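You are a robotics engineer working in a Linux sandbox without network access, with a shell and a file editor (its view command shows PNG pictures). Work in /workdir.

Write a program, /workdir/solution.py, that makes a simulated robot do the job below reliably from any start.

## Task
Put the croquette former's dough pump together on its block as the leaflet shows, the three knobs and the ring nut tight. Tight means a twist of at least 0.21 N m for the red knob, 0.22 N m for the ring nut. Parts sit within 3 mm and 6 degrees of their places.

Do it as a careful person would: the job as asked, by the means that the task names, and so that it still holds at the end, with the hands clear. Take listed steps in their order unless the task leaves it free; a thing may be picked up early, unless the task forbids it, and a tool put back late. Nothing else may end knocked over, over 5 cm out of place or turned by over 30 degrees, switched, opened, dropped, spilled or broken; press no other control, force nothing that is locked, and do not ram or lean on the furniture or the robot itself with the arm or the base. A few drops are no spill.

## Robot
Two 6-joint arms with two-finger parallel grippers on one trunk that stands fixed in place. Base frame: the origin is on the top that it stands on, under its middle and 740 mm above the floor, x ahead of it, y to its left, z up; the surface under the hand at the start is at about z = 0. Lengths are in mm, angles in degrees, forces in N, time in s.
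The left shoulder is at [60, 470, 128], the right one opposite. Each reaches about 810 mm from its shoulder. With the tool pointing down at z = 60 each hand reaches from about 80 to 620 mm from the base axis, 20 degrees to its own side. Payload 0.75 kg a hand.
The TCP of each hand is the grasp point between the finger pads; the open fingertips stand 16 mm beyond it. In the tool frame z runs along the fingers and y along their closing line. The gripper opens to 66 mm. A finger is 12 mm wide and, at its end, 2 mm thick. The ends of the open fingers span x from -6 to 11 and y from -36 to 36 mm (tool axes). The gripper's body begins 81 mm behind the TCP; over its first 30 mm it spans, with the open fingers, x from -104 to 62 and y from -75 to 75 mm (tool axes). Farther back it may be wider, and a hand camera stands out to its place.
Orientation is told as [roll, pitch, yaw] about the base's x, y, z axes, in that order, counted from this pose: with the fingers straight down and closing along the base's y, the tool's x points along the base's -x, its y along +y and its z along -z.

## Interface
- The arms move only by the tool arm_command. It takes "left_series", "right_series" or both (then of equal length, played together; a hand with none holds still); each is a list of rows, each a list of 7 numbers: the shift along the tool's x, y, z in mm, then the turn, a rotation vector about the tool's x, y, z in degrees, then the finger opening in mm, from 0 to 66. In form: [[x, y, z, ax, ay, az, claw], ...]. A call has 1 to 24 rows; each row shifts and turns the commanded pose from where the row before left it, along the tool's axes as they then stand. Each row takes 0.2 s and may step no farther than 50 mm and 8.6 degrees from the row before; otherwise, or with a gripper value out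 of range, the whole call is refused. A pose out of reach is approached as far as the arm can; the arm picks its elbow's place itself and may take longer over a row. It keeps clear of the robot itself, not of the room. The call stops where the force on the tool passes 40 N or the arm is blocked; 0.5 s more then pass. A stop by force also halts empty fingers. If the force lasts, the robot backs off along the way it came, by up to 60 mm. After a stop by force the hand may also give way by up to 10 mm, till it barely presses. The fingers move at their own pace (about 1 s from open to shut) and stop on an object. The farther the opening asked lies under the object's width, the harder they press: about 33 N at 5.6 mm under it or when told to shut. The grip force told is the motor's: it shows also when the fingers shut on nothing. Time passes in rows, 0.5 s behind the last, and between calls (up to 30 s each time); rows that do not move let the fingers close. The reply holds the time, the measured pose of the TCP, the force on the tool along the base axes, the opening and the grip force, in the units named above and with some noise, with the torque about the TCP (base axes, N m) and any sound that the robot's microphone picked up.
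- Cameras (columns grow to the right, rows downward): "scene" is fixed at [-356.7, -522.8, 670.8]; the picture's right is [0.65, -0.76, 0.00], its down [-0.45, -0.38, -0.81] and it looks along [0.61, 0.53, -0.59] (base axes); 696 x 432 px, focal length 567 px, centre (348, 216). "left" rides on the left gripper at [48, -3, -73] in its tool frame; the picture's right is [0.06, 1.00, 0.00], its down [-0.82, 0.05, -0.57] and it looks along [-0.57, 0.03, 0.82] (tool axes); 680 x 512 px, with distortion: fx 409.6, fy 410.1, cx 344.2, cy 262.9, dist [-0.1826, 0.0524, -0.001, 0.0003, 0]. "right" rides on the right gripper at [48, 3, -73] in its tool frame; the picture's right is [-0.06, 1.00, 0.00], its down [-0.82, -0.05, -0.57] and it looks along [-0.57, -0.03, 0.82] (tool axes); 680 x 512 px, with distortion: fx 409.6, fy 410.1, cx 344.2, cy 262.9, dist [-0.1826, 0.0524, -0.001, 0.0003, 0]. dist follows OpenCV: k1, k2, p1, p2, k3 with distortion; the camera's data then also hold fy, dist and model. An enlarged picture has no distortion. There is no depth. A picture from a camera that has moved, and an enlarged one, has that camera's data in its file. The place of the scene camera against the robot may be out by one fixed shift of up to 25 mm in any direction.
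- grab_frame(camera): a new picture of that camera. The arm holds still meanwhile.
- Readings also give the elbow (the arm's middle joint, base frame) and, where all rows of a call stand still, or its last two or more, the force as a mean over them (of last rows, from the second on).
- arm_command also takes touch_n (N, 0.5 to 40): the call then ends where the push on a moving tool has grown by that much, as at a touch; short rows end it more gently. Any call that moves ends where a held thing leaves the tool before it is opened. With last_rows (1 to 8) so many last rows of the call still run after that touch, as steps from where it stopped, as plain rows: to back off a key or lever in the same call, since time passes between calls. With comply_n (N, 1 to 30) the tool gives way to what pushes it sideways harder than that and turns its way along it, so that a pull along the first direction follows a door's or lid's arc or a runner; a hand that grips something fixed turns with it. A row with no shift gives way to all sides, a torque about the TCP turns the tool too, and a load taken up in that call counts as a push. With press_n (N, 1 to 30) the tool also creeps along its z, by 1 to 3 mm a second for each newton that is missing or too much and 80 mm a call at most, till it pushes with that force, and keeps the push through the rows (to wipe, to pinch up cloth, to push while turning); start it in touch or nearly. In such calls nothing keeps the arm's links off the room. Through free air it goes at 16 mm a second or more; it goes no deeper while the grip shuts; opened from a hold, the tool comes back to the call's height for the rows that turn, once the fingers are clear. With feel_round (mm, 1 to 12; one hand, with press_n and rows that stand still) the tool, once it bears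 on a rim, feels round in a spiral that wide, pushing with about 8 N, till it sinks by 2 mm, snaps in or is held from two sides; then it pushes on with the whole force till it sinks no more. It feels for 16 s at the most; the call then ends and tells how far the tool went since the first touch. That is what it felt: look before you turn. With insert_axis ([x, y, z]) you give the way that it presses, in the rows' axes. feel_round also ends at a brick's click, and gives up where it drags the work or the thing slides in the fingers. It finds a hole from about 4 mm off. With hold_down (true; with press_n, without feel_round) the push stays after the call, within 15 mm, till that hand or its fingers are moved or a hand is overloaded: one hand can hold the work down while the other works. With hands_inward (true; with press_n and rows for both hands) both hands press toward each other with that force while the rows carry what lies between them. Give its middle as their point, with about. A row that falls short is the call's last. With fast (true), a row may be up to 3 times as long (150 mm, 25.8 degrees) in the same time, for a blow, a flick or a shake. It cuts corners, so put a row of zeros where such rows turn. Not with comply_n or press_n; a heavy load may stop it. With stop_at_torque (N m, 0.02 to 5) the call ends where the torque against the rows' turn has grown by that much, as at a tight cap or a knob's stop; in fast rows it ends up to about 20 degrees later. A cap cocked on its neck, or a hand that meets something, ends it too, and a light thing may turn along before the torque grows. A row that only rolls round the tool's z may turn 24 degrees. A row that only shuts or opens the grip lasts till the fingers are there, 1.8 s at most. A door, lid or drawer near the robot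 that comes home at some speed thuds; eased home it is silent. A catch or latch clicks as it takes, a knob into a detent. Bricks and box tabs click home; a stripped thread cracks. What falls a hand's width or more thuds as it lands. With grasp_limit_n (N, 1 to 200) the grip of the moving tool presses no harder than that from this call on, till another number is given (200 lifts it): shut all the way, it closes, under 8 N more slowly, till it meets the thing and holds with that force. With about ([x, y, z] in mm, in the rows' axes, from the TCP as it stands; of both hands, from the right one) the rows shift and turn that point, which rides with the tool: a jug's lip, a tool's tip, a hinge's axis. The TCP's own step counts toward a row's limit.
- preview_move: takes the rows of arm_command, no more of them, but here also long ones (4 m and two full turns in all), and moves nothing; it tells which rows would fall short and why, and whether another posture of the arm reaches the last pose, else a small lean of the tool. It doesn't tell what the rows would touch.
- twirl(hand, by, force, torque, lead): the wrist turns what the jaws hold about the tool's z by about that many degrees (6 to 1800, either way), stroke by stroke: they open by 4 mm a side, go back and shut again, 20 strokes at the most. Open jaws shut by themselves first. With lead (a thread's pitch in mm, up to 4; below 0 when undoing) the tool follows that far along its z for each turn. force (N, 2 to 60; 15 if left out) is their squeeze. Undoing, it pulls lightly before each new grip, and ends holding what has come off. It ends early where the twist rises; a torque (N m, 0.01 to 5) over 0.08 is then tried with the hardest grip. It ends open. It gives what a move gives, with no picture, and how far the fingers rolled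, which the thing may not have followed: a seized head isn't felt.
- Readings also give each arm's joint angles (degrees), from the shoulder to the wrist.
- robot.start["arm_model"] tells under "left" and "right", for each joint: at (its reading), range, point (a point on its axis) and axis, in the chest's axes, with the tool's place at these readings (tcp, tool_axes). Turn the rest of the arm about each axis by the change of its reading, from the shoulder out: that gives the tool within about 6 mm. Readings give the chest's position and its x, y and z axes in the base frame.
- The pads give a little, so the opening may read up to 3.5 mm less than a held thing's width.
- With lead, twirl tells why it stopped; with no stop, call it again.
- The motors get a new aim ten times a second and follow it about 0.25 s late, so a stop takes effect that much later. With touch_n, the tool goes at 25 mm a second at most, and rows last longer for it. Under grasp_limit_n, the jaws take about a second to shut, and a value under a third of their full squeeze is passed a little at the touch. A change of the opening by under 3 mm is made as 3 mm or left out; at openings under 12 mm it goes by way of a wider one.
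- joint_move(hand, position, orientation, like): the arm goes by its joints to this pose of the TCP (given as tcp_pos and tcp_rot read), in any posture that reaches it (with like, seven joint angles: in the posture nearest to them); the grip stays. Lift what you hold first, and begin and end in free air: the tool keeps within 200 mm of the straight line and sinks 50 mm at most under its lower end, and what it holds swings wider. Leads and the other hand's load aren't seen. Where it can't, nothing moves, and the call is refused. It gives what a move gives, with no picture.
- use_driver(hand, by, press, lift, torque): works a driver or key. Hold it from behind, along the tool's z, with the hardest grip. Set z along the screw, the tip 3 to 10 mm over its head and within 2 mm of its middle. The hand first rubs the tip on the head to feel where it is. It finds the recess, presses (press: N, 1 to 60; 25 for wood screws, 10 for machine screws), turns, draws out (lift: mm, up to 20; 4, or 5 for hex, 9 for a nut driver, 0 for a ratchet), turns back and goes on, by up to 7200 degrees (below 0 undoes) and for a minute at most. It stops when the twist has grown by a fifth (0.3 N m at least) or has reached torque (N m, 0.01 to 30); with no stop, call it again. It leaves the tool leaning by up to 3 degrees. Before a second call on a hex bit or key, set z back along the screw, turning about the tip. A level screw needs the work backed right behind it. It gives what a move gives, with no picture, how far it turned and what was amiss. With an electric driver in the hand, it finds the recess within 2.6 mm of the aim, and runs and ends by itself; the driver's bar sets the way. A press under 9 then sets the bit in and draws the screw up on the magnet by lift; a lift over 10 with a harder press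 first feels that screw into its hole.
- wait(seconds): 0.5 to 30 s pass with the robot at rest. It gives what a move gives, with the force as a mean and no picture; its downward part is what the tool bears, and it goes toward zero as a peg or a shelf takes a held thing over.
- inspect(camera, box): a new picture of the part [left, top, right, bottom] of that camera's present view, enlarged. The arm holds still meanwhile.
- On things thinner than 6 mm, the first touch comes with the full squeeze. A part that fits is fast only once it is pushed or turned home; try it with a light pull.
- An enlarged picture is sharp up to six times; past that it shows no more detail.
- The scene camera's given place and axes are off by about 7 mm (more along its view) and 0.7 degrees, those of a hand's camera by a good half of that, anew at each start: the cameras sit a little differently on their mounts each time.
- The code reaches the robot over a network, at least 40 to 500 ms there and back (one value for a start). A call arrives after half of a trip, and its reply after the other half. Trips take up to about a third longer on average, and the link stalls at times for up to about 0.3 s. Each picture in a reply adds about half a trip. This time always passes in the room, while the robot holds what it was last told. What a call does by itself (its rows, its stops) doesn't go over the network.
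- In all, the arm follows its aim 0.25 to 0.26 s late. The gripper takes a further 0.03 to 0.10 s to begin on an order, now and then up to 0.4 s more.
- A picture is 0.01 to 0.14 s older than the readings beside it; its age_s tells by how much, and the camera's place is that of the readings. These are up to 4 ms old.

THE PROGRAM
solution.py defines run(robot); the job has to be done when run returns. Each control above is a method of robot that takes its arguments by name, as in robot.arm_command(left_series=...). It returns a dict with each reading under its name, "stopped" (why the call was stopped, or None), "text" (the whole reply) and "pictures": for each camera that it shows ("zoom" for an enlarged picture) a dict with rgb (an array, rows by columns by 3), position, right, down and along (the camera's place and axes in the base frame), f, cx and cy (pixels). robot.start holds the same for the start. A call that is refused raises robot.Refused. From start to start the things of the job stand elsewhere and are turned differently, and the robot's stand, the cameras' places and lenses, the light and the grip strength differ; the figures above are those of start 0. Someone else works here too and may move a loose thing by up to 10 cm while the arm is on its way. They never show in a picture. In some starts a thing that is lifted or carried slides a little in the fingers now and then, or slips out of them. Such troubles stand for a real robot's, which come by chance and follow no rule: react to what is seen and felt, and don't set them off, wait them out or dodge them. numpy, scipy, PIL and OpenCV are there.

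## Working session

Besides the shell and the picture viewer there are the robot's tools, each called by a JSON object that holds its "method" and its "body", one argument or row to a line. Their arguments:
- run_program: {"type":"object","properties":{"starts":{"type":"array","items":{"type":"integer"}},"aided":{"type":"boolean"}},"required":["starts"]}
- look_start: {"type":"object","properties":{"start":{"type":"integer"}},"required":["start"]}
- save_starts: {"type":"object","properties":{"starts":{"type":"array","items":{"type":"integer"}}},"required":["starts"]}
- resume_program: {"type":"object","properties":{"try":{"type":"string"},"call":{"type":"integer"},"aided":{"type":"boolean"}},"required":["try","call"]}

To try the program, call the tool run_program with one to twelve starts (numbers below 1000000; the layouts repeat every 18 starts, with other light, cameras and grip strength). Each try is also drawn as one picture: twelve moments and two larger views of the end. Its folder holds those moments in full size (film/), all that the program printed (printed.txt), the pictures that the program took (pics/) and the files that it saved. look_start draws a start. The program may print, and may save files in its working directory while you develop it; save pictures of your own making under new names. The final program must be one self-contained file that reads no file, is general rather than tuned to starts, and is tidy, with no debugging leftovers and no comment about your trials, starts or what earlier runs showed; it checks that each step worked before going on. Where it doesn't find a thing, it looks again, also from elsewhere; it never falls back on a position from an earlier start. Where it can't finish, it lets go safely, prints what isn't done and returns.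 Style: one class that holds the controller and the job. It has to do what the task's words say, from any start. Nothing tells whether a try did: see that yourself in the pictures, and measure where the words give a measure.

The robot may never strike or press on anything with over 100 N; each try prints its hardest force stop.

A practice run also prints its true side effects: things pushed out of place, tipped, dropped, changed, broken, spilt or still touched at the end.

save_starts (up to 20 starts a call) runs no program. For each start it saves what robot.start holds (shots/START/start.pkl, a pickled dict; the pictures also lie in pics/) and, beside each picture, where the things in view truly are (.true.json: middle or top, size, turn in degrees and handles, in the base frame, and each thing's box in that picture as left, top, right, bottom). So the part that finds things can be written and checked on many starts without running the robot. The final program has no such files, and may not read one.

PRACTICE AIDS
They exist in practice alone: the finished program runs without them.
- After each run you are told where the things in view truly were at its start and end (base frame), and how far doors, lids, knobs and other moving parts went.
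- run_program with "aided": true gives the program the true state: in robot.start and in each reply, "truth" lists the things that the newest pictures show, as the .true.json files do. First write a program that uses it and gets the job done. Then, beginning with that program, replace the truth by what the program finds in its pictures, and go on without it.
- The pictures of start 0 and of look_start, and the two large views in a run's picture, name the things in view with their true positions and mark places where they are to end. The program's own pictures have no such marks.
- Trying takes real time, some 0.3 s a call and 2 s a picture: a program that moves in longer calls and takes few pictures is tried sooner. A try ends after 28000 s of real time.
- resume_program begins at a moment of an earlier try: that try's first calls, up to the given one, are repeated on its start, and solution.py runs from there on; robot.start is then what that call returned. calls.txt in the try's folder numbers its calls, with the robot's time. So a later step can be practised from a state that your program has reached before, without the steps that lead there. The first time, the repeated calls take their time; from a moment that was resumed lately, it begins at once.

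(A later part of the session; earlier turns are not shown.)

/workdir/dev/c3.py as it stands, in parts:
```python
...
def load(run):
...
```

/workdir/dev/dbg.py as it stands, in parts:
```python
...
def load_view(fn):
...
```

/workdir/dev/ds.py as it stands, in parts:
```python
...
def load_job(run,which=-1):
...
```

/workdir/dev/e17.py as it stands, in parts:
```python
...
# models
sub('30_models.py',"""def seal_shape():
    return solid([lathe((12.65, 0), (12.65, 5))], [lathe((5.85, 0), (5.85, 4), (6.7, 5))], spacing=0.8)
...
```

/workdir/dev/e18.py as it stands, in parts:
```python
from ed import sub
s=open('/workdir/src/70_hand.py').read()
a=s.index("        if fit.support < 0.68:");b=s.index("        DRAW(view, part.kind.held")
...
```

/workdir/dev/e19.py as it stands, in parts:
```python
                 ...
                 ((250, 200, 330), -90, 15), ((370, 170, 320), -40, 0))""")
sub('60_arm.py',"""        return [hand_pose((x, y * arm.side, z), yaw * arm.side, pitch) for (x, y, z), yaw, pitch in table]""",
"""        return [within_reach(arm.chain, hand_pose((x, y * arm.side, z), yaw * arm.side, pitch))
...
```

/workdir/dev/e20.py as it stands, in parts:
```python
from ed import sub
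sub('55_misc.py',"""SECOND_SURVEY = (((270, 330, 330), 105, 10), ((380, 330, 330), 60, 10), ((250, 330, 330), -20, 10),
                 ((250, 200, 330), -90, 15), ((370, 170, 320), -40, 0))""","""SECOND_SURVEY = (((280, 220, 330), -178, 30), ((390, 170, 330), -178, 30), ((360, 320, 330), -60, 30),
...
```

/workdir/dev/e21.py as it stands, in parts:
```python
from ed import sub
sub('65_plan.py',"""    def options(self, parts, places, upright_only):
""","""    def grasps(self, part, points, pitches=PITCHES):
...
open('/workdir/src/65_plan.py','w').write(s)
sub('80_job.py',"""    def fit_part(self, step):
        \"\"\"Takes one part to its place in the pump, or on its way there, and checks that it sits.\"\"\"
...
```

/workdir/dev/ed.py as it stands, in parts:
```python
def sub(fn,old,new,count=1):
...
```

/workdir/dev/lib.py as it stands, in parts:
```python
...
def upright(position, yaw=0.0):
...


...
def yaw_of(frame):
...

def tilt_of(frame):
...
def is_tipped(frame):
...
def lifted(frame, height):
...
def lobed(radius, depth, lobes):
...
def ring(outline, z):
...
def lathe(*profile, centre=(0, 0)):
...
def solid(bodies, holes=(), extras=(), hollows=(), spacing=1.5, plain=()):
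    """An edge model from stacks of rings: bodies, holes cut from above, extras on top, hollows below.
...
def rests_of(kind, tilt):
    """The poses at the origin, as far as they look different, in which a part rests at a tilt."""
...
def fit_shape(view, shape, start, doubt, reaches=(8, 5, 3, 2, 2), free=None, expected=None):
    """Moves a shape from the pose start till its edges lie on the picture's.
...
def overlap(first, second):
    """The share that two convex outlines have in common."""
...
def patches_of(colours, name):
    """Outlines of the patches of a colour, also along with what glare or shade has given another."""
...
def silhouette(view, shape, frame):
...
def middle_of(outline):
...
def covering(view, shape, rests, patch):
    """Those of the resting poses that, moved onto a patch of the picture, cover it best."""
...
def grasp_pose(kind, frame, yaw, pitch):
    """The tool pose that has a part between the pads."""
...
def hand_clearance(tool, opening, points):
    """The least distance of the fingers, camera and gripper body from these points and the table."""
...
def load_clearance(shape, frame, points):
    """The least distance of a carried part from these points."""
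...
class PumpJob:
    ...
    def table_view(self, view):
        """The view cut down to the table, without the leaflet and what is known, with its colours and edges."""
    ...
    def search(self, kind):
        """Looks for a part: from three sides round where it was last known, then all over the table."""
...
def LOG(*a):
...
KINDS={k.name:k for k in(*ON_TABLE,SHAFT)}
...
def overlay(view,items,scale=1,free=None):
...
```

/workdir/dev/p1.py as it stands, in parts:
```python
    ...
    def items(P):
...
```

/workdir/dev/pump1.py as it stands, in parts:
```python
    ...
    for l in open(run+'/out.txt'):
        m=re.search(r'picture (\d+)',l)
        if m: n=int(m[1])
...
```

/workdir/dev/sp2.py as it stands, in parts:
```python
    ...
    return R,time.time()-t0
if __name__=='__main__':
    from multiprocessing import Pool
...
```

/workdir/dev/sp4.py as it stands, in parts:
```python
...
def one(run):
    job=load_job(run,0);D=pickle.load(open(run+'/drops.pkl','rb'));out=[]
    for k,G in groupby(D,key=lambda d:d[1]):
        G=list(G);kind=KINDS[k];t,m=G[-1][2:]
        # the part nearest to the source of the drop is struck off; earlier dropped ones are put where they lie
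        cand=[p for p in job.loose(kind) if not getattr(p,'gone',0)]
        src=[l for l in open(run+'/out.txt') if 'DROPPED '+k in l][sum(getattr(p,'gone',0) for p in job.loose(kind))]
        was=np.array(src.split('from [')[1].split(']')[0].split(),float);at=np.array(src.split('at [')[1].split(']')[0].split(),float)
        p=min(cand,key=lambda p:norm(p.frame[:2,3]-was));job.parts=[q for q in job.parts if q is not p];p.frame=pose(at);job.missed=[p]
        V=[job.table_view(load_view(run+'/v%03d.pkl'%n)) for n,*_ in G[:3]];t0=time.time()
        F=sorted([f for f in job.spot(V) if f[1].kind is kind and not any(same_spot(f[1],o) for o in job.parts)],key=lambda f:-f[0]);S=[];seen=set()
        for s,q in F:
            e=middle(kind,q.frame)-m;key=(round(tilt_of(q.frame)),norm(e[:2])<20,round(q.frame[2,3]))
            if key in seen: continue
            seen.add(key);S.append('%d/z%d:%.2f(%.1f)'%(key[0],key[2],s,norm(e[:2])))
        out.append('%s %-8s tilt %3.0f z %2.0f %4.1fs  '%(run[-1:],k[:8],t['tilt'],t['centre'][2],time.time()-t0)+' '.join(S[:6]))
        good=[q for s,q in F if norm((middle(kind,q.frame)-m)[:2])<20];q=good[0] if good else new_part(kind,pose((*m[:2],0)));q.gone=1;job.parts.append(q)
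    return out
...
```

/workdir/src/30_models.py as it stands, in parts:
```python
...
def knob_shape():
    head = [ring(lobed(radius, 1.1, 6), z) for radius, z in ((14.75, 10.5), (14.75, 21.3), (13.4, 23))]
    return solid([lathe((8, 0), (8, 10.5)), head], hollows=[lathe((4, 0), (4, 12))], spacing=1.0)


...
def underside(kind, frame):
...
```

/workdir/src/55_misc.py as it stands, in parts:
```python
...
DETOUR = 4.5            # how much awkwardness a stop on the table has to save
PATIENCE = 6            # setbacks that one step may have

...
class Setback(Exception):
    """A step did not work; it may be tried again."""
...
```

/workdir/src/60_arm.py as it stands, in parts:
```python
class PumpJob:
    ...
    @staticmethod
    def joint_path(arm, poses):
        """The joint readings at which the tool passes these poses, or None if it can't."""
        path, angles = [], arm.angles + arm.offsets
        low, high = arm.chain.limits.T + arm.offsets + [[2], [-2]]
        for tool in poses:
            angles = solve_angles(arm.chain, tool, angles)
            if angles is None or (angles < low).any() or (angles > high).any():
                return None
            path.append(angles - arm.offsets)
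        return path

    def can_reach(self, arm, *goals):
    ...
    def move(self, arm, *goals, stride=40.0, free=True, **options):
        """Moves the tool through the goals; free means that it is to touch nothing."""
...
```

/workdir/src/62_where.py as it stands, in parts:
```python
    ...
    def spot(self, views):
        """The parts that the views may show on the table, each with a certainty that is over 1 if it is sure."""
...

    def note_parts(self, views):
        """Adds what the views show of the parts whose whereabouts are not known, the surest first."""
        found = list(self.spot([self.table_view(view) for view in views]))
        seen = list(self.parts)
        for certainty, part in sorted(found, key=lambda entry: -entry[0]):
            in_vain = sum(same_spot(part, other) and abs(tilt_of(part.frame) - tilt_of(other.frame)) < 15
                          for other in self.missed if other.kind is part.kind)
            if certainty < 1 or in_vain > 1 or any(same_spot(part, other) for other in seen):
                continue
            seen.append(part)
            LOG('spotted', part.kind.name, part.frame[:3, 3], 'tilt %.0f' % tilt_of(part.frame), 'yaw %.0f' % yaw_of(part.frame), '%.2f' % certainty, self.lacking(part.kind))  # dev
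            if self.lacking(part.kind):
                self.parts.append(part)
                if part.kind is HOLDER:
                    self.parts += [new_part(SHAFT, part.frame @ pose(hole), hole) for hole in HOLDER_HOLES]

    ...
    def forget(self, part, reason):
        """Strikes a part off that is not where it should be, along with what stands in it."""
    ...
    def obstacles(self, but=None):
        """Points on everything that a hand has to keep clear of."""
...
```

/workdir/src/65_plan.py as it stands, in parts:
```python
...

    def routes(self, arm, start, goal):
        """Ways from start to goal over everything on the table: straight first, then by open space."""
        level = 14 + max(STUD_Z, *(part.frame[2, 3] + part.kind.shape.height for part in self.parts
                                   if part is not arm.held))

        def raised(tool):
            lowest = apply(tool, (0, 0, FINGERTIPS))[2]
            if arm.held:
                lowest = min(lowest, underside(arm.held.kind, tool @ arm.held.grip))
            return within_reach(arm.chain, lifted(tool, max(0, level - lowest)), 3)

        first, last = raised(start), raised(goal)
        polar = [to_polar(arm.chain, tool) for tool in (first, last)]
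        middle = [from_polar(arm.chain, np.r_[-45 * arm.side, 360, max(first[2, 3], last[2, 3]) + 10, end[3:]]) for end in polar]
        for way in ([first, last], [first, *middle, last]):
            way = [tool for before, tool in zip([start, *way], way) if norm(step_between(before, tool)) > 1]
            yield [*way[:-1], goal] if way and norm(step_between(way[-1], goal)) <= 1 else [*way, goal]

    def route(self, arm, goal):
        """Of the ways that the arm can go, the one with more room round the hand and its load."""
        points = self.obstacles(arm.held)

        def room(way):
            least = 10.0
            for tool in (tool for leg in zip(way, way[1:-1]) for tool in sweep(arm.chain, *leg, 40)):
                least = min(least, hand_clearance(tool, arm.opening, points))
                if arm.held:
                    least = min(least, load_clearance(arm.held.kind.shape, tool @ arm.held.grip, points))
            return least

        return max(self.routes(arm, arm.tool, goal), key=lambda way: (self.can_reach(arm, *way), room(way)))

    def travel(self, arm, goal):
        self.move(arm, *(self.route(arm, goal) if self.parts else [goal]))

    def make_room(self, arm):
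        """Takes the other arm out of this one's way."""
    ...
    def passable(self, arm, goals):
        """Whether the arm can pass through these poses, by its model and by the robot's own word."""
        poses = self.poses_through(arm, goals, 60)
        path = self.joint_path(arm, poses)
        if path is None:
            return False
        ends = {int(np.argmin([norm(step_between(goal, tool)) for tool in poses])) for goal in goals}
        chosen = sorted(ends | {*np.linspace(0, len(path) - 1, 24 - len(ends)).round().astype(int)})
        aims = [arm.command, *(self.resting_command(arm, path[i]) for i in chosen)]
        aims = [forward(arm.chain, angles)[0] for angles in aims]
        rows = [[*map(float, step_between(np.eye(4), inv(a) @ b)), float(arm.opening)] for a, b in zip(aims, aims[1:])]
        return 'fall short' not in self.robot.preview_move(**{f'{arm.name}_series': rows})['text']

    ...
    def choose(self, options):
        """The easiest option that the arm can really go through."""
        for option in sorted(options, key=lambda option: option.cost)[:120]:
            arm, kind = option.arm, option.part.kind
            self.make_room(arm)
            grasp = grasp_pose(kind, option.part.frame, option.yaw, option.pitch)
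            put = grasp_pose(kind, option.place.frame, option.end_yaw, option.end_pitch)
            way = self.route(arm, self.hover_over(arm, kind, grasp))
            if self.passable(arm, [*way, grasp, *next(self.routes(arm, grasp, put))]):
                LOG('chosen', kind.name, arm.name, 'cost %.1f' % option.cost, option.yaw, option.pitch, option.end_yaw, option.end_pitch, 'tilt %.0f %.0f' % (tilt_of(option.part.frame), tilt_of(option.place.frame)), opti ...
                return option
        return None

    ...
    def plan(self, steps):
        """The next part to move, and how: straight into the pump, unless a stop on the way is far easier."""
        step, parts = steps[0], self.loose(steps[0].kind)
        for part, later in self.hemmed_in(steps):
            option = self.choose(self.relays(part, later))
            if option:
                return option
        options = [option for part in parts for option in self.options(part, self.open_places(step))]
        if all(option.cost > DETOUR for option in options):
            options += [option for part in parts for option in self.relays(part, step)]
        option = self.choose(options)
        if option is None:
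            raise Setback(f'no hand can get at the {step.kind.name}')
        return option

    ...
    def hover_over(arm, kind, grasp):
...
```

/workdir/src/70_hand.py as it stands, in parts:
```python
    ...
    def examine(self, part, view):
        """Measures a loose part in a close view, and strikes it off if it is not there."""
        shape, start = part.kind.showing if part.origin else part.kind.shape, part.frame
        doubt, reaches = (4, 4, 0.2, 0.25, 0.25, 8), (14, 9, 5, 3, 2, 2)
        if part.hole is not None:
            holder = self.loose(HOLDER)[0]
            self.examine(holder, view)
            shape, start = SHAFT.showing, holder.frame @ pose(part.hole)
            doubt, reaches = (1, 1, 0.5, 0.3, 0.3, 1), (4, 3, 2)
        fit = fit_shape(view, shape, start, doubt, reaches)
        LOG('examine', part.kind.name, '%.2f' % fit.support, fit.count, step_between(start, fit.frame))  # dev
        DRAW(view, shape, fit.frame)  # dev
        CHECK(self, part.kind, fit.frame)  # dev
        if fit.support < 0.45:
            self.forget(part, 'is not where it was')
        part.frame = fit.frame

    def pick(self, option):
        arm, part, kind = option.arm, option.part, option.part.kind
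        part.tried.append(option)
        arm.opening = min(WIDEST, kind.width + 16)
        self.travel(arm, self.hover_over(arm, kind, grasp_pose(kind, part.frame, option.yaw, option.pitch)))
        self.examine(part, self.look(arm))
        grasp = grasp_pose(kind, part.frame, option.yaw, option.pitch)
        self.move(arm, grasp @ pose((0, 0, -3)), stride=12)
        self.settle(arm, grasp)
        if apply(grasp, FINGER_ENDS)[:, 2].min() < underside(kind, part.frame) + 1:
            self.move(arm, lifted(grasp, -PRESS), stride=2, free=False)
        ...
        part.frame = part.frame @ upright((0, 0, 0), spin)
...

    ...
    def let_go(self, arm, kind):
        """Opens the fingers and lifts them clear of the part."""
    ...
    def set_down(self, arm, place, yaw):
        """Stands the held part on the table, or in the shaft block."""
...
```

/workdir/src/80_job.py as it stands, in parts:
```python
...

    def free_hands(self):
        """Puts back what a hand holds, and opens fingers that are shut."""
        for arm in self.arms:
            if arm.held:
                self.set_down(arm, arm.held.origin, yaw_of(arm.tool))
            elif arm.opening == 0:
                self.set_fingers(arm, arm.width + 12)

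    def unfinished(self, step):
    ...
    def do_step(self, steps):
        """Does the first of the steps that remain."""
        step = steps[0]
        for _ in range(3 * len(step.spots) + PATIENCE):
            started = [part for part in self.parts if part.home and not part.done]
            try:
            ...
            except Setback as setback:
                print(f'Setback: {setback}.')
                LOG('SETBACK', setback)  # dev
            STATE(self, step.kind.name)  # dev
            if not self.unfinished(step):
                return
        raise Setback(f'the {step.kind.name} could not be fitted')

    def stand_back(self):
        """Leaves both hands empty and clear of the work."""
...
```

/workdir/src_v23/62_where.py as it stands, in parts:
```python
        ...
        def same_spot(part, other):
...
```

View /workdir/view/m.png

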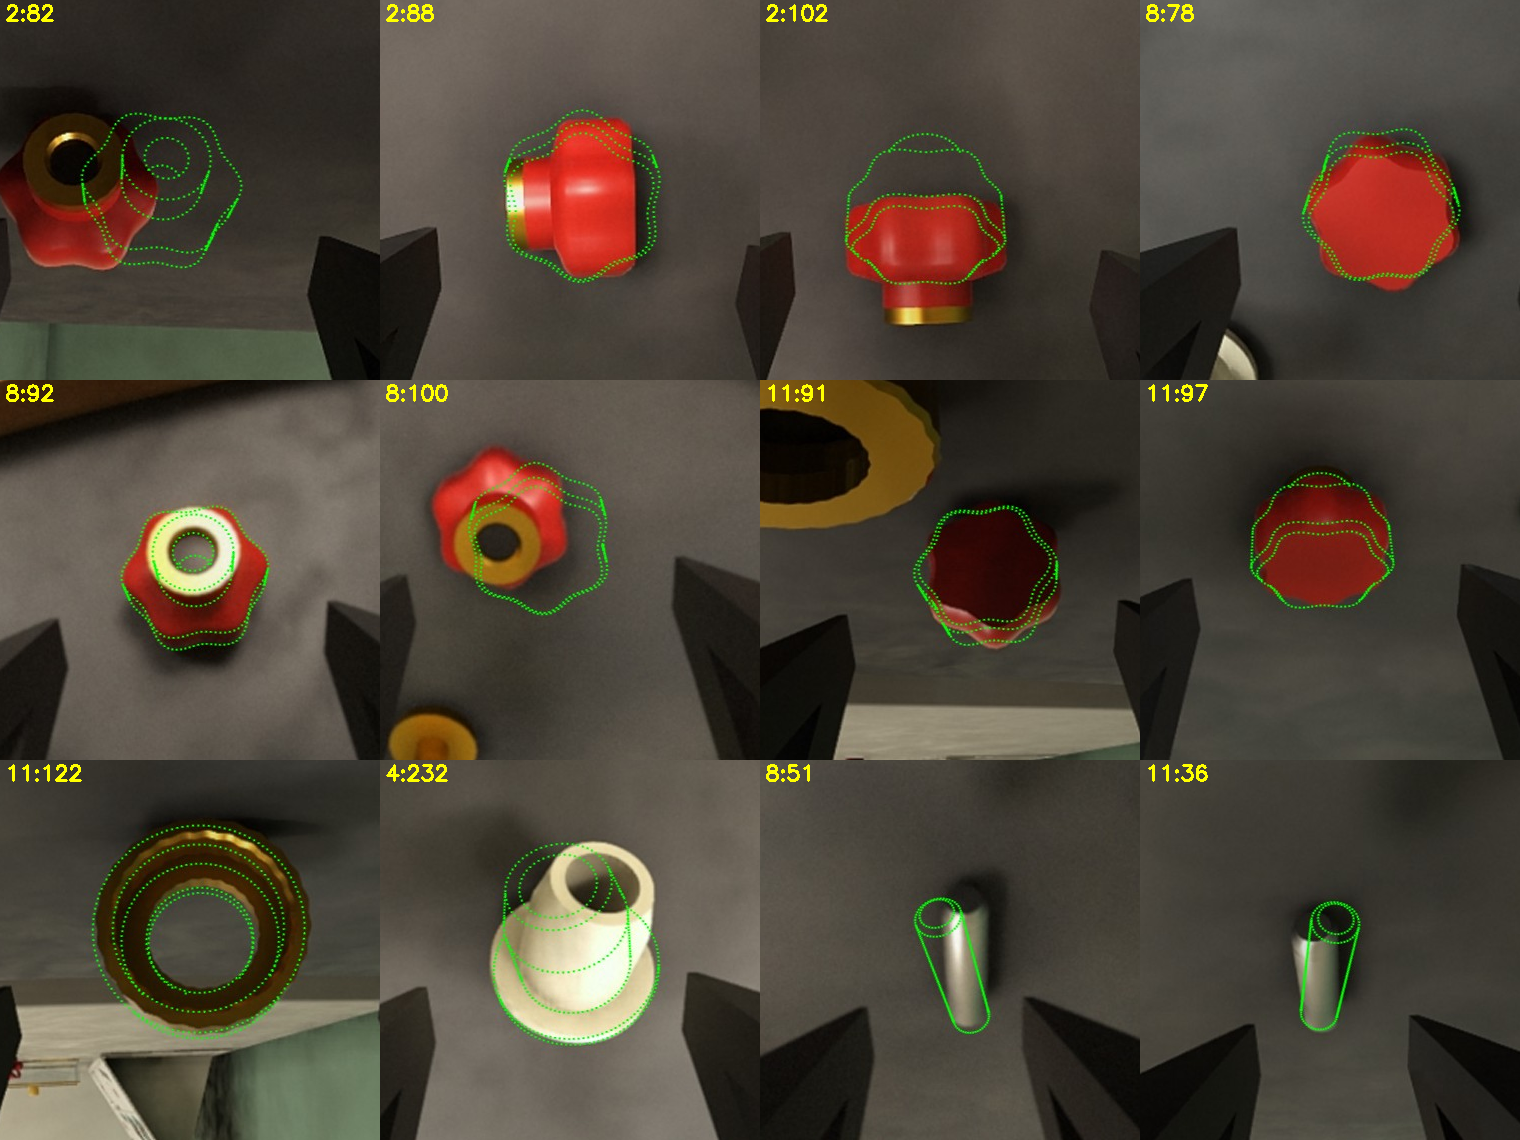

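```bash
cd /workdir && sed -n '/^\[418 983s\] CASE/,/^\[537 1328s\] RESULT/p' runs/024_start2/out.txt | grep -E "spotted|picture|SETBACK|chosen" | cut -c1-110 | awk '/picture/{printf "%s ", $4; next}{print}' | head -60; echo; sed -n '/^\[430 1050s\] CASE/,/^\[571 /p' runs/024_start8/out.txt | grep -E "spotted|picture|SETBACK|chosen" | cut -c1-110 | awk '/picture/{printf "%s ", $4; next}{print}'; echo;  sed -n '/^\[116 284s\] CASE/,/^\[163 /p' runs/024_start8/out.txt | grep -E "spotted|picture|SETBACK|chosen" | cut -c1-110 | awk '/picture/{printf "%s ", $4; next}{print}'; python3 - <<'EOF'
import pickle,glob,collections
from itertools import groupby
C=collections.defaultdict(list)
for r in sorted(glob.glob('/workdir/runs/021_*')):
    try: D=pickle.load(open(r+'/drops.pkl','rb'))
    except Exception as e: continue
    for k,G in groupby(D,key=lambda d:d[1]):
        C[k].append(round(list(G)[-1][2]['tilt']))
print(dict(C))
EOF
```

```text
[419 983s] chosen knob left cost 19.6 15 42 -99.89284307744887 -48.0 tilt 0 90 [369.09 454.53   0.  ] [473.89 
79 80 81 [439 1031s] chosen knob left cost 21.2 82.35258662427185 -49 74.97806475262468 41.0 tilt 90 180 [474.34 397.91
82 [442 1043s] SETBACK in tipping the knob is not where it was
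83 84 85 86 87 [453 1078s] spotted knob [491.57 408.42   0.  ] tilt 0 yaw 18 1.37 True
[454 1078s] chosen knob left cost 1.8 -15 0 -60.0 0.0 tilt 0 0 [491.57 408.42   0.  ] [364.57  -0.03  53.5 ]
88 [456 1085s] SETBACK the knob is not where it was
89 90 91 92 93 [466 1115s] spotted knob [491.65 408.67   0.  ] tilt 0 yaw 18 1.44 True
[467 1115s] chosen knob left cost 1.8 -15 0 -60.0 0.0 tilt 0 0 [491.65 408.67   0.  ] [364.57  -0.03  53.5 ]
94 [469 1122s] SETBACK the knob is not where it was
95 96 97 98 99 100 101 [483 1164s] spotted knob [497.24 427.     6.92] tilt 59 yaw -104 1.49 True
[484 1164s] chosen knob left cost 14.6 -104.0 28 -30.0 -31.0 tilt 59 0 [497.24 427.     6.92] [480. 220.   0.]
102 [486 1176s] SETBACK the knob is not where it was
103 104 105 106 107 108 109 [500 1217s] spotted knob [497.32 427.25   6.92] tilt 59 yaw -104 1.47 True
[501 1217s] chosen knob left cost 14.6 -104.0 28 -30.0 -31.0 tilt 59 0 [497.32 427.25   6.92] [480. 220.   0.]
110 [503 1229s] SETBACK the knob is not where it was
111 112 113 114 115 116 117 118 119 120 121 122 123 124 [537 1328s] spotted knob [-28.91 457.23  15.85] tilt 90 yaw 32 1.01 True
[537 1328s] SETBACK no hand can get at the knob
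[537 1328s] SETBACK no hand can get at the knob

[433 1060s] chosen knob right cost 29.2 165 -42 -75.80641886099244 48.0 tilt 0 90 [ 410.03 -128.79    0.  ] [ 
85 86 [453 1107s] chosen knob right cost 29.8 103.9124873412124 35 123.76122891705484 -55.0 tilt 90 180 [ 309.94 -40
87 88 89 90 91 [478 1171s] spotted knob [ 396.84 -247.98   23.  ] tilt 180 yaw -0 2.04 True
[479 1171s] chosen knob right cost 71.9 0 42 112.03622694014547 -48.0 tilt 180 90 [ 396.84 -247.98   23.  ] [ 
92 [482 1192s] SETBACK the knob is not where it was
93 94 95 96 97 98 99 [497 1243s] spotted knob [ 395.3  -238.62    0.  ] tilt 0 yaw -0 2.01 True
[500 1253s] chosen knob right cost 0.0 30 0 60.0 0.0 tilt 0 0 [ 395.3  -238.62    0.  ] [260.13 -72.09  53.5 ]
100 [502 1257s] SETBACK the knob is not where it was
101 102 103 104 105 106 107 [517 1308s] spotted knob [ 395.85 -238.51    0.  ] tilt 0 yaw -0 2.00 True
[520 1319s] chosen knob right cost 0.0 30 0 60.0 0.0 tilt 0 0 [ 395.85 -238.51    0.  ] [260.13 -72.09  53.5 ]
108 [522 1323s] SETBACK the knob is not where it was
109 110 111 112 113 114 115 116 117 118 119 120 121 122 123 124 125 126 127 
[118 291s] chosen shaft right cost 20.3 -15 -49 -72.46298078266952 41.0 tilt 0 90 [ 314.4 -231.6    4. ] [ 446
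30 31 32 33 34 [142 343s] spotted shaft [ 327.25 -286.84   17.19] tilt 25 yaw -89 1.40 True
[142 343s] spotted shaft [ 464. -391.    5.] tilt 90 yaw 110 1.26 False
[143 343s] chosen shaft right cost 3.7 90.88490597183863 -14 60.0 11.0 tilt 25 0 [ 327.25 -286.84   17.19] [30
35 [145 357s] SETBACK the shaft is not where it was
36 37 38 [152 375s] spotted shaft [ 462.  -390.5    5. ] tilt 90 yaw 105 1.46 True
[152 375s] spotted shaft [ 161.  -428.5    5. ] tilt 90 yaw 135 1.05 False
[153 375s] chosen shaft right cost 33.0 -75.0 -35 15.0 55.0 tilt 90 0 [ 462.  -390.5    5. ] [ 400. -380.    0
39 {'shaft': [90, 40, 0, 0, 0, 0], 'knob': [0, 61, 0, 180, 0, 57, 180, 180, 0], 'filling tube': [0, 101, 0], 'nozzle': [108, 0, 0], 'gear': [0, 0, 0, 0, 0, 0], 'ring nut': [0, 0, 0], 'seal': [0, 0, 0], 'cover': [0, 0, 0]}
```

```bash
cd /workdir && cat dev/dbg.py | head -40; cat > dev/ex1.py <<'EOF'
from ds import *
import re
lib.LOG=lambda *a:None
def cases(run):
    L=open(run+'/out.txt').read().split('\n');out=[]
    for i,l in enumerate(L[:-2]):
        m=re.search(r'picture (\d+)',l);e=re.search(r'examine (\D+) (\d\.\d\d)',L[i+1]);t=re.search(r'tilt (\d+) est-true',L[i+2])
        if m and e and t and KINDS[e[1]].colour and KINDS[e[1]].rests and e[1] in sys.argv[1].split(','): out.append((run,int(m[1]),e[1],float(e[2]),int(t[1])))
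    return out
def one(c):
    run,n,k,s,tilt=c;kind=KINDS[k];job=load_job(run,0);job.parts=[];job.leaflet=None;v=load_view(run+'/v%03d.pkl'%n);w=job.table_view(v)
    P=[p for p in patches_of(w.colours,kind.colour) if cv2.contourArea(np.float32(p))>3000]
    if not P: return c,{}
    p=min(P,key=lambda p:norm(middle_of(p)-(340,260)));R={}
    for t in (0,*kind.rests):
        S=covering(v,kind.shape,rests_of(kind,t),p);S=sorted(S,key=lambda f:-overlap(p,silhouette(v,kind.shape,f)))[:8]
        F=[fit_shape(v,kind.shape,f,(4,4,.6,.25,.25,8),(14,9,5,3,2,2)) for f in S]
        R[t]=round(max([f.support for f in F]+[0]),2)
    return c,R
if __name__=='__main__':
    from multiprocessing import Pool
    cv2.setNumThreads(1)
    C=[c for r in sorted(glob.glob('/workdir/runs/024_*')) for c in cases(r)]
    C=[c for c in C if c[4]>5 or c[3]<.5]
    for c,R in Pool(2).map(one,C): print(c[0][-2:],*c[1:],{k:float(v) for k,v in R.items()})
EOF
cd dev && time python3 ex1.py "knob,ring nut,nozzle,gear,filling tube"
```

```text
import pickle,sys,glob,os
np.set_printoptions(precision=2,suppress=True,linewidth=170)
DIST=np.array([-0.1826,0.0524,-0.001,0.0003,0])
def read_pose(r,h): return pose(r[h+'_tcp_pos'],Rotation.from_euler('xyz',r[h+'_tcp_rot'],degrees=True).as_matrix()@FINGERS_DOWN)
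def pic_pose(p): return pose(p['position'],Rotation.from_matrix(np.c_[p['right'],p['down'],p['along']]).as_matrix())
def simple_view(p,camera):
    image=cv2.GaussianBlur(np.sqrt(p['rgb'].astype(np.float32)),(0,0),0.7)
    dark=cv2.dilate(cv2.morphologyEx((image.mean(2)<5.8).astype(np.uint8),cv2.MORPH_OPEN,np.ones((21,21))),np.ones((15,15)))
    free=(1-dark).astype(np.float32);free[:4]=free[-4:]=0;free[:,:4]=free[:,-4:]=0
    g=np.linalg.norm(image[:,2:]-image[:,:-2],axis=2)
    return SimpleNamespace(rgb=p['rgb'],image=image,free=free,camera=camera,grain=max(.03,np.median(g)*.7),focal=np.array([p['f'],p.get('fy',p['f'])]),centre=np.array([p['cx'],p['cy']])-.5,distortion=DIST if 'dist' in p else np.zeros(5))
def overlay(view,items,scale=1,free=None):
    im=cv2.resize(np.ascontiguousarray(view.rgb[...,::-1]),None,fx=scale,fy=scale,interpolation=cv2.INTER_CUBIC)
    for k,(shape,frame) in enumerate(items):
        _,px,_=edge_pixels(view,shape,frame,view.free if free is None else free)
        for u in px: cv2.circle(im,tuple(np.round(((u+.5)*scale-.5)*16).astype(int)),8,[(0,255,0),(255,0,255),(255,255,0),(0,128,255)][k%4],-1,cv2.LINE_AA,4)
    return im
def load_view(fn):
    d=pickle.load(open(fn,'rb'));v=SimpleNamespace(**d)
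    v.image=cv2.GaussianBlur(np.sqrt(v.rgb.astype(np.float32)),(0,0),0.7)
    u=SimpleNamespace(**{**d,'camera':v.mount})
    v.free=without(np.pad(np.ones((504,672),np.float32),4),[project(u,finger_shadow(v.width,s)) for s in(-1,1)],7)
    return v
def load_run(run):
    c=pickle.load(open(run+'/calib.pkl','rb'));V=[load_view(f) for f in sorted(glob.glob(run+'/v*.pkl'))]
    for v in V: v.arm=c['arms'][v.hand];v.camera=PumpJob.camera_at(v.arm,v.angles)
    return c,V
11 52 gear 0.72 90 {0: 0.27, 90: 0.0, 126: 0.3, 180: 0.25}
11 56 gear 0.74 90 {0: 0.0, 90: 0.0, 126: 0.0, 180: 0.0}
11 64 knob 0.66 61 {0: 0.4, 59: 0.71, 90: 0.51, 180: 0.44}
11 74 knob 0.7 90 {0: 0.43, 59: 0.42, 90: 0.73, 180: 0.45}
11 82 knob 0.62 90 {0: 0.44, 59: 0.41, 90: 0.63, 180: 0.43}
11 88 knob 0.65 180 {0: 0.44, 59: 0.48, 90: 0.5, 180: 0.65}
11 91 knob 0.34 90 {0: 0.55, 59: 0.64, 90: 0.73, 180: 0.48}
11 95 knob 0.71 90 {0: 0.51, 59: 0.65, 90: 0.76, 180: 0.42}
11 97 knob 0.37 0 {0: 0.67, 59: 0.43, 90: 0.43, 180: 0.36}
11 116 nozzle 0.79 49 {0: 0.28, 48: 0.88, 108: 0.44, 180: 0.41}
11 122 ring nut 0.42 90 {0: 0.0, 90: 0.35, 180: 0.52}
t2 48 gear 0.53 90 {0: 0.3, 90: 0.58, 126: 0.36, 180: 0.31}
t2 53 gear 0.61 127 {0: 0.28, 90: 0.27, 126: 0.61, 180: 0.29}
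t2 55 gear 0.8 90 {0: 0.32, 90: 0.81, 126: 0.33, 180: 0.36}
t2 64 knob 0.71 60 {0: 0.33, 59: 0.72, 90: 0.49, 180: 0.4}
t2 74 knob 0.71 90 {0: 0.37, 59: 0.43, 90: 0.77, 180: 0.41}
t2 82 knob 0.23 90 {0: 0.45, 59: 0.7, 90: 0.65, 180: 0.51}
t2 88 knob 0.38 90 {0: 0.46, 59: 0.42, 90: 0.65, 180: 0.45}
t2 94 knob 0.39 90 {0: 0.46, 59: 0.45, 90: 0.61, 180: 0.41}
t2 102 knob 0.41 90 {0: 0.44, 59: 0.48, 90: 0.54, 180: 0.39}
t2 110 knob 0.39 90 {0: 0.41, 59: 0.44, 90: 0.64, 180: 0.42}
t2 130 filling tube 0.89 101 {0: 0.5, 101: 0.47}
t2 135 nozzle 0.7 49 {0: 0.4, 48: 0.71, 108: 0.32, 180: 0.2}
t2 137 nozzle 0.82 107 {0: 0.3, 48: 0.45, 108: 0.82, 180: 0.27}
t2 141 nozzle 0.86 108 {0: 0.34, 48: 0.0, 108: 0.45, 180: 0.0}
t4 42 gear 0.8 90 {}
t4 46 gear 0.73 90 {0: 0.34, 90: 0.51, 126: 0.35, 180: 0.32}
t4 71 knob 0.28 0 {}
t4 189 knob 0.66 90 {0: 0.45, 59: 0.69, 90: 0.68, 180: 0.46}
t4 210 knob 0.61 180 {0: 0.42, 59: 0.51, 90: 0.47, 180: 0.66}
t4 213 knob 0.5 90 {0: 0.34, 59: 0.46, 90: 0.65, 180: 0.42}
t4 216 knob 0.68 60 {0: 0.35, 59: 0.76, 90: 0.37, 180: 0.3}
t4 226 filling tube 0.72 101 {0: 0.38, 101: 0.7}
t4 232 nozzle 0.36 49 {0: 0.35, 48: 0.89, 108: 0.39, 180: 0.35}
t4 352 ring nut 0.87 90 {0: 0.31, 90: 0.9, 180: 0.34}
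t8 54 gear 0.66 90 {0: 0.28, 90: 0.64, 126: 0.26, 180: 0.31}
t8 58 gear 0.75 90 {0: 0.31, 90: 0.35, 126: 0.31, 180: 0.33}
t8 66 knob 0.79 61 {0: 0.36, 59: 0.79, 90: 0.38, 180: 0.37}
t8 76 knob 0.77 90 {0: 0.42, 59: 0.43, 90: 0.8, 180: 0.49}
t8 78 knob 0.3 0 {0: 0.7, 59: 0.43, 90: 0.32, 180: 0.39}
t8 87 knob 0.6 90 {0: 0.38, 59: 0.47, 90: 0.63, 180: 0.45}
t8 92 knob 0.44 180 {0: 0.4, 59: 0.42, 90: 0.44, 180: 0.5}
t8 100 knob 0.3 180 {0: 0.47, 59: 0.48, 90: 0.41, 180: 0.48}
t8 108 knob 0.24 180 {0: 0.52, 59: 0.46, 90: 0.43, 180: 0.48}
t8 171 filling tube 0.84 101 {0: 0.36, 101: 0.66}
t8 180 nozzle 0.9 49 {0: 0.33, 48: 0.9, 108: 0.43, 180: 0.31}
t8 189 ring nut 0.78 90 {0: 0.29, 90: 0.78, 180: 0.32}
real	0m19.707s
user	0m37.854s
sys	0m0.264s
```

```bash
cd /workdir/dev && cat > ex2.py <<'EOF'
from ds import *
lib.LOG=lambda *a:None
T=[]
for s,n,k,t in [(2,88,'knob',90),(2,102,'knob',90),(8,92,'knob',180),(8,100,'knob',180),(8,87,'knob',90),(11,122,'ring nut',90)]:
    run=f'/workdir/runs/024_start{s}';kind=KINDS[k];job=load_job(run,0);job.parts=[];job.leaflet=None;v=load_view(run+'/v%03d.pkl'%n);w=job.table_view(v)
    P=[p for p in patches_of(w.colours,kind.colour) if cv2.contourArea(np.float32(p))>3000];p=min(P,key=lambda p:norm(middle_of(p)-(340,260)))
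    S=covering(v,kind.shape,rests_of(kind,t),p);S=sorted(S,key=lambda f:-overlap(p,silhouette(v,kind.shape,f)))[:12]
    f=max([fit_shape(v,kind.shape,f,(4,4,.6,.25,.25,8),(14,9,5,3,2,2)) for f in S],key=lambda f:f.support);print(s,n,f.support)
    v.rgb=(255*(v.rgb/255.)**.6).astype(np.uint8)
    im=overlay(v,[(kind.shape,f.frame)],3 if k=='knob' else 2);c=(middle_of(p)*(3 if k=='knob' else 2)).astype(int);r=240
    T.append(cv2.copyMakeBorder(im,r,r,r,r,0)[c[1]:c[1]+2*r,c[0]:c[0]+2*r])
cv2.imwrite('/workdir/view/m.png',np.vstack([np.hstack(T[:3]),np.hstack(T[3:])]))
EOF
python3 ex2.py
```

```text
2 88 0.6460674157303371
2 102 0.5428571428571428
8 92 0.4966442953020134
8 100 0.47572815533980584
8 87 0.6270627062706271
11 122 0.37767220902612825
```

View /workdir/view/m.png

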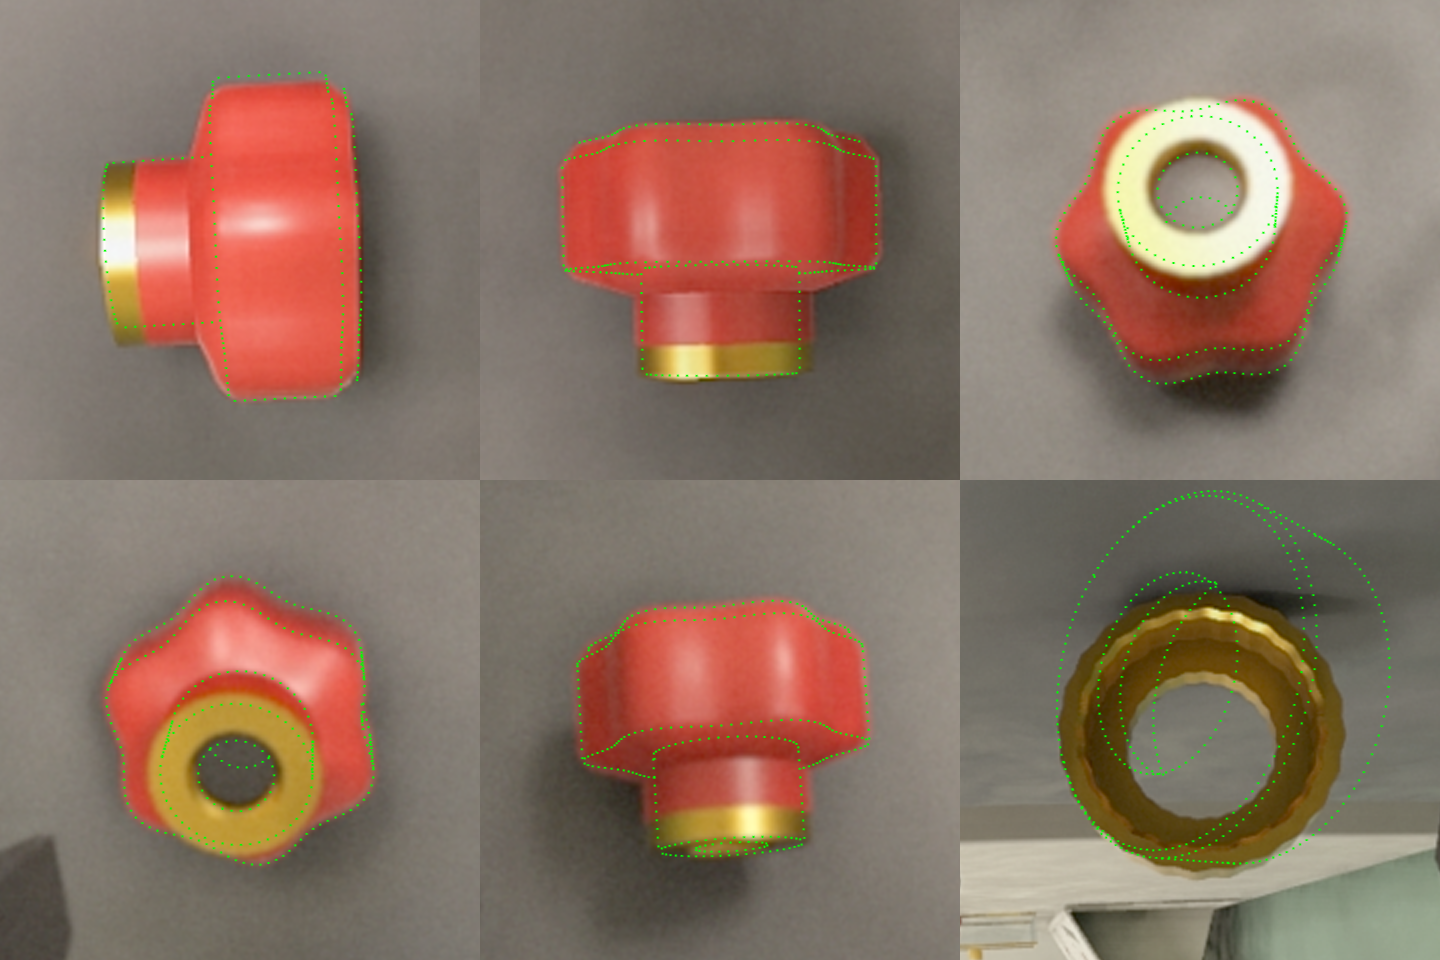

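```bash
cd /workdir/dev && cat > /tmp/e1.py <<'EOF'
from ed import sub
sub('30_models.py','''    head = [ring(lobed(radius, 1.1, 6), z) for radius, z in ((14.75, 10.5), (14.75, 21.3), (13.4, 23))]
    return solid([lathe((8, 0), (8, 10.5)), head], hollows=[lathe((4, 0), (4, 12))], spacing=1.0)''',
'''    head = [ring(lobed(radius, depth, 6), z)
            for radius, depth, z in ((8.9, 0, 8.3), (14.75, 1.1, 10.5), (14.75, 1.1, 21.3), (13.4, 1.1, 23))]
    neck, bore = lathe((8.9, 0), (8.9, 3), (8.9, 8.3)), lathe((4.4, 0), (4.4, 12))
    return solid([neck, head], hollows=[bore], spacing=1.0, plain=[neck[2], bore[1]])''')
# soft discount of vain sightings
sub('62_where.py','''        found = list(self.spot([self.table_view(view) for view in views]))
        seen = list(self.parts)
        for certainty, part in sorted(found, key=lambda entry: -entry[0]):
            in_vain = sum(same_spot(part, other) and abs(tilt_of(part.frame) - tilt_of(other.frame)) < 15
                          for other in self.missed if other.kind is part.kind)
            if certainty < 1 or in_vain > 1 or any(same_spot(part, other) for other in seen):
                continue''','''        found = [(certainty * 0.85 ** self.times_in_vain(part), part)
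                 for certainty, part in self.spot([self.table_view(view) for view in views])]
        seen = list(self.parts)
        for certainty, part in sorted(found, key=lambda entry: -entry[0]):
            if certainty < 1 or any(same_spot(part, other) for other in seen):
                continue''')
sub('62_where.py','''    def note_parts(self, views):''','''    def times_in_vain(self, part):
        """How often a hand has come for a part that seemed to lie like this."""
        return sum(same_spot(part, other) and abs(tilt_of(part.frame) - tilt_of(other.frame)) < 15
                   for other in self.missed if other.kind is part.kind and other.origin is None)

    def note_parts(self, views):''')
# routes with the load
sub('65_plan.py','''    def routes(self, arm, start, goal):''','''    def routes(self, arm, start, goal, load):''')
sub('65_plan.py','''                                   if part is not arm.held))''','''                                   if part is not load))''')
sub('65_plan.py','''            if arm.held:
                lowest = min(lowest, underside(arm.held.kind, tool @ arm.held.grip))''','''            if load:
                lowest = min(lowest, underside(load.kind, tool @ load.grip))''')
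sub('65_plan.py','''    def route(self, arm, goal):
        """Of the ways that the arm can go, the one with more room round the hand and its load."""
        points = self.obstacles(arm.held)
''','''    def route(self, arm, goal, load, before=()):
        """Of the ways that the arm can go on after these poses, the one with more room round it."""
        points, opening = self.obstacles(load), load.kind.width if load else arm.opening
''')
sub('65_plan.py','''                least = min(least, hand_clearance(tool, arm.opening, points))
                if arm.held:
                    least = min(least, load_clearance(arm.held.kind.shape, tool @ arm.held.grip, points))
            return least

        return max(self.routes(arm, arm.tool, goal), key=lambda way: (self.can_reach(arm, *way), room(way)))

    def travel(self, arm, goal):
        self.move(arm, *(self.route(arm, goal) if self.parts else [goal]))''','''                least = min(least, hand_clearance(tool, opening, points))
                if load:
                    least = min(least, load_clearance(load.kind.shape, tool @ load.grip, points))
            return least

        return max(self.routes(arm, [arm.tool, *before][-1], goal, load),
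                   key=lambda way: (self.can_reach(arm, *before, *way), room(way)))

    def travel(self, arm, goal):
        self.move(arm, *(self.route(arm, goal, arm.held) if self.parts else [goal]))''')
sub('65_plan.py','''        path = self.joint_path(arm, poses)
        if path is None:
            return False
        ends''','''        path = self.joint_path(arm, poses, margin=4)
        if path is None:
            return False
        ends''')
sub('65_plan.py','''            arm, kind = option.arm, option.part.kind
            self.make_room(arm)
            grasp = grasp_pose(kind, option.part.frame, option.yaw, option.pitch)
            put = grasp_pose(kind, option.place.frame, option.end_yaw, option.end_pitch)
            way = self.route(arm, self.hover_over(arm, kind, grasp))
            if self.passable(arm, [*way, grasp, *next(self.routes(arm, grasp, put))]):''','''            arm, part, kind = option.arm, option.part, option.part.kind
            self.make_room(arm)
            grasp = grasp_pose(kind, part.frame, option.yaw, option.pitch)
            put = grasp_pose(kind, option.place.frame, option.end_yaw, option.end_pitch)
            part.grip = inv(grasp) @ part.frame
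            way = [*self.route(arm, self.hover_over(arm, kind, grasp), None), grasp]
            if self.passable(arm, [*way, *self.route(arm, put, part, way)]):''')
sub('65_plan.py','''        if option is None:
            raise Setback(f'no hand can get at the {step.kind.name}')''','''        if option is None:
            self.forget(parts[0], 'cannot be got at')''')
sub('60_arm.py','''    def joint_path(arm, poses):
        """The joint readings at which the tool passes these poses, or None if it can't."""
        path, angles = [], arm.angles + arm.offsets
        low, high = arm.chain.limits.T + arm.offsets + [[2], [-2]]
''','''    def joint_path(arm, poses, margin=2):
        """The joint readings at which the tool passes these poses, or None if it can't."""
        path, angles = [], arm.angles + arm.offsets
        low, high = arm.chain.limits.T + arm.offsets + [[margin], [-margin]]
        low, high = np.minimum(low, angles - 0.5), np.maximum(high, angles + 0.5)
''')
# examine with other turns
sub('70_hand.py','''        doubt, reaches = (4, 4, 0.2, 0.25, 0.25, 8), (14, 9, 5, 3, 2, 2)
''','''        doubt, reaches = (4, 4, 0.6 if is_tipped(start) else 0.2, 0.25, 0.25, 8), (14, 9, 5, 3, 2, 2)
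''')
sub('70_hand.py','''        fit = fit_shape(view, shape, start, doubt, reaches)
        LOG('examine',''','''        fit = fit_shape(view, shape, start, doubt, reaches)
        for spin in np.arange(1, 4) * part.kind.period / 4 if 0 < part.kind.period < 90 and fit.support < 0.55 else ():
            turned = fit_shape(view, shape, start @ upright((0, 0, 0), spin), doubt, reaches)
            if turned.support > max(0.55, fit.support):
                fit = turned
        LOG('examine',''')
# putting back
sub('80_job.py','''    def free_hands(self):
        """Puts back what a hand holds, and opens fingers that are shut."""
        for arm in self.arms:
            if arm.held:
                self.set_down(arm, arm.held.origin, yaw_of(arm.tool))
''','''    def put_back(self, arm):
        """Takes the held part back to where it stood; if that fails, it is let down where it is."""
        part = arm.held
        try:
            self.set_down(arm, part.origin, part.tried[-1].yaw)
        except Setback:
            if not arm.held:
                raise
            height = underside(part.kind, arm.tool @ part.grip)
            self.move(arm, lifted(arm.tool, -height), stride=8, free=False, touch_n=8)
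            self.let_go(arm, part.kind)
            self.forget(part, 'could not be put back')

    def free_hands(self):
        """Puts back what a hand holds, and opens fingers that are shut."""
        for arm in self.arms:
            if arm.held:
                self.put_back(arm)
''')
sub('80_job.py','''        step = steps[0]
        for _ in range(3 * len(step.spots) + PATIENCE):
''','''        step, setbacks = steps[0], 0
        for _ in range(6 * len(step.spots) + 2 * PATIENCE):
''')
sub('80_job.py','''                print(f'Setback: {setback}.')
''','''                print(f'Setback: {setback}.')
                setbacks += 1
''')
sub('80_job.py','''            if not self.unfinished(step):
                return
        raise Setback(f'the {step.kind.name} could not be fitted')''','''            if not self.unfinished(step):
                return
            if setbacks > PATIENCE:
                break
        raise Setback(f'the {step.kind.name} could not be fitted')''')
sub('55_misc.py','PATIENCE = 6 ','PATIENCE = 8 ')
EOF
python3 /tmp/e1.py 2>&1 || (cp /tmp/e1.py ./_e.py && python3 _e.py; rm _e.py); cd .. && bash dev/mk.sh dev/whole.py && cd dev && python3 ex1.py knob
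```

```text
Traceback (most recent call last):
  File "/tmp/e1.py", line 1, in <module>
    from ed import sub
ModuleNotFoundError: No module named 'ed'
11 64 knob 0.66 61 {0: 0.4, 59: 0.64, 90: 0.47, 180: 0.42}
11 74 knob 0.7 90 {0: 0.43, 59: 0.41, 90: 0.8, 180: 0.37}
11 82 knob 0.62 90 {0: 0.44, 59: 0.42, 90: 0.77, 180: 0.46}
11 88 knob 0.65 180 {0: 0.5, 59: 0.48, 90: 0.53, 180: 0.86}
11 91 knob 0.34 90 {0: 0.51, 59: 0.64, 90: 0.73, 180: 0.44}
11 95 knob 0.71 90 {0: 0.51, 59: 0.65, 90: 0.76, 180: 0.44}
11 97 knob 0.37 0 {0: 0.78, 59: 0.43, 90: 0.44, 180: 0.32}
t2 64 knob 0.71 60 {0: 0.33, 59: 0.78, 90: 0.43, 180: 0.41}
t2 74 knob 0.71 90 {0: 0.37, 59: 0.42, 90: 0.83, 180: 0.37}
t2 82 knob 0.23 90 {0: 0.51, 59: 0.7, 90: 0.76, 180: 0.46}
t2 88 knob 0.38 90 {0: 0.46, 59: 0.42, 90: 0.69, 180: 0.45}
t2 94 knob 0.39 90 {0: 0.46, 59: 0.46, 90: 0.7, 180: 0.43}
t2 102 knob 0.41 90 {0: 0.44, 59: 0.46, 90: 0.78, 180: 0.48}
t2 110 knob 0.39 90 {0: 0.41, 59: 0.47, 90: 0.78, 180: 0.47}
t4 71 knob 0.28 0 {}
t4 189 knob 0.66 90 {0: 0.5, 59: 0.66, 90: 0.63, 180: 0.48}
t4 210 knob 0.61 180 {0: 0.45, 59: 0.49, 90: 0.49, 180: 0.81}
t4 213 knob 0.5 90 {0: 0.34, 59: 0.41, 90: 0.8, 180: 0.41}
t4 216 knob 0.68 60 {0: 0.35, 59: 0.83, 90: 0.37, 180: 0.33}
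t8 66 knob 0.79 61 {0: 0.36, 59: 0.74, 90: 0.37, 180: 0.34}
t8 76 knob 0.77 90 {0: 0.42, 59: 0.46, 90: 0.91, 180: 0.43}
t8 78 knob 0.3 0 {0: 0.7, 59: 0.46, 90: 0.29, 180: 0.37}
t8 87 knob 0.6 90 {0: 0.38, 59: 0.43, 90: 0.7, 180: 0.41}
t8 92 knob 0.44 180 {0: 0.4, 59: 0.45, 90: 0.35, 180: 0.58}
t8 100 knob 0.3 180 {0: 0.47, 59: 0.45, 90: 0.4, 180: 0.59}
t8 108 knob 0.24 180 {0: 0.52, 59: 0.41, 90: 0.44, 180: 0.62}
```

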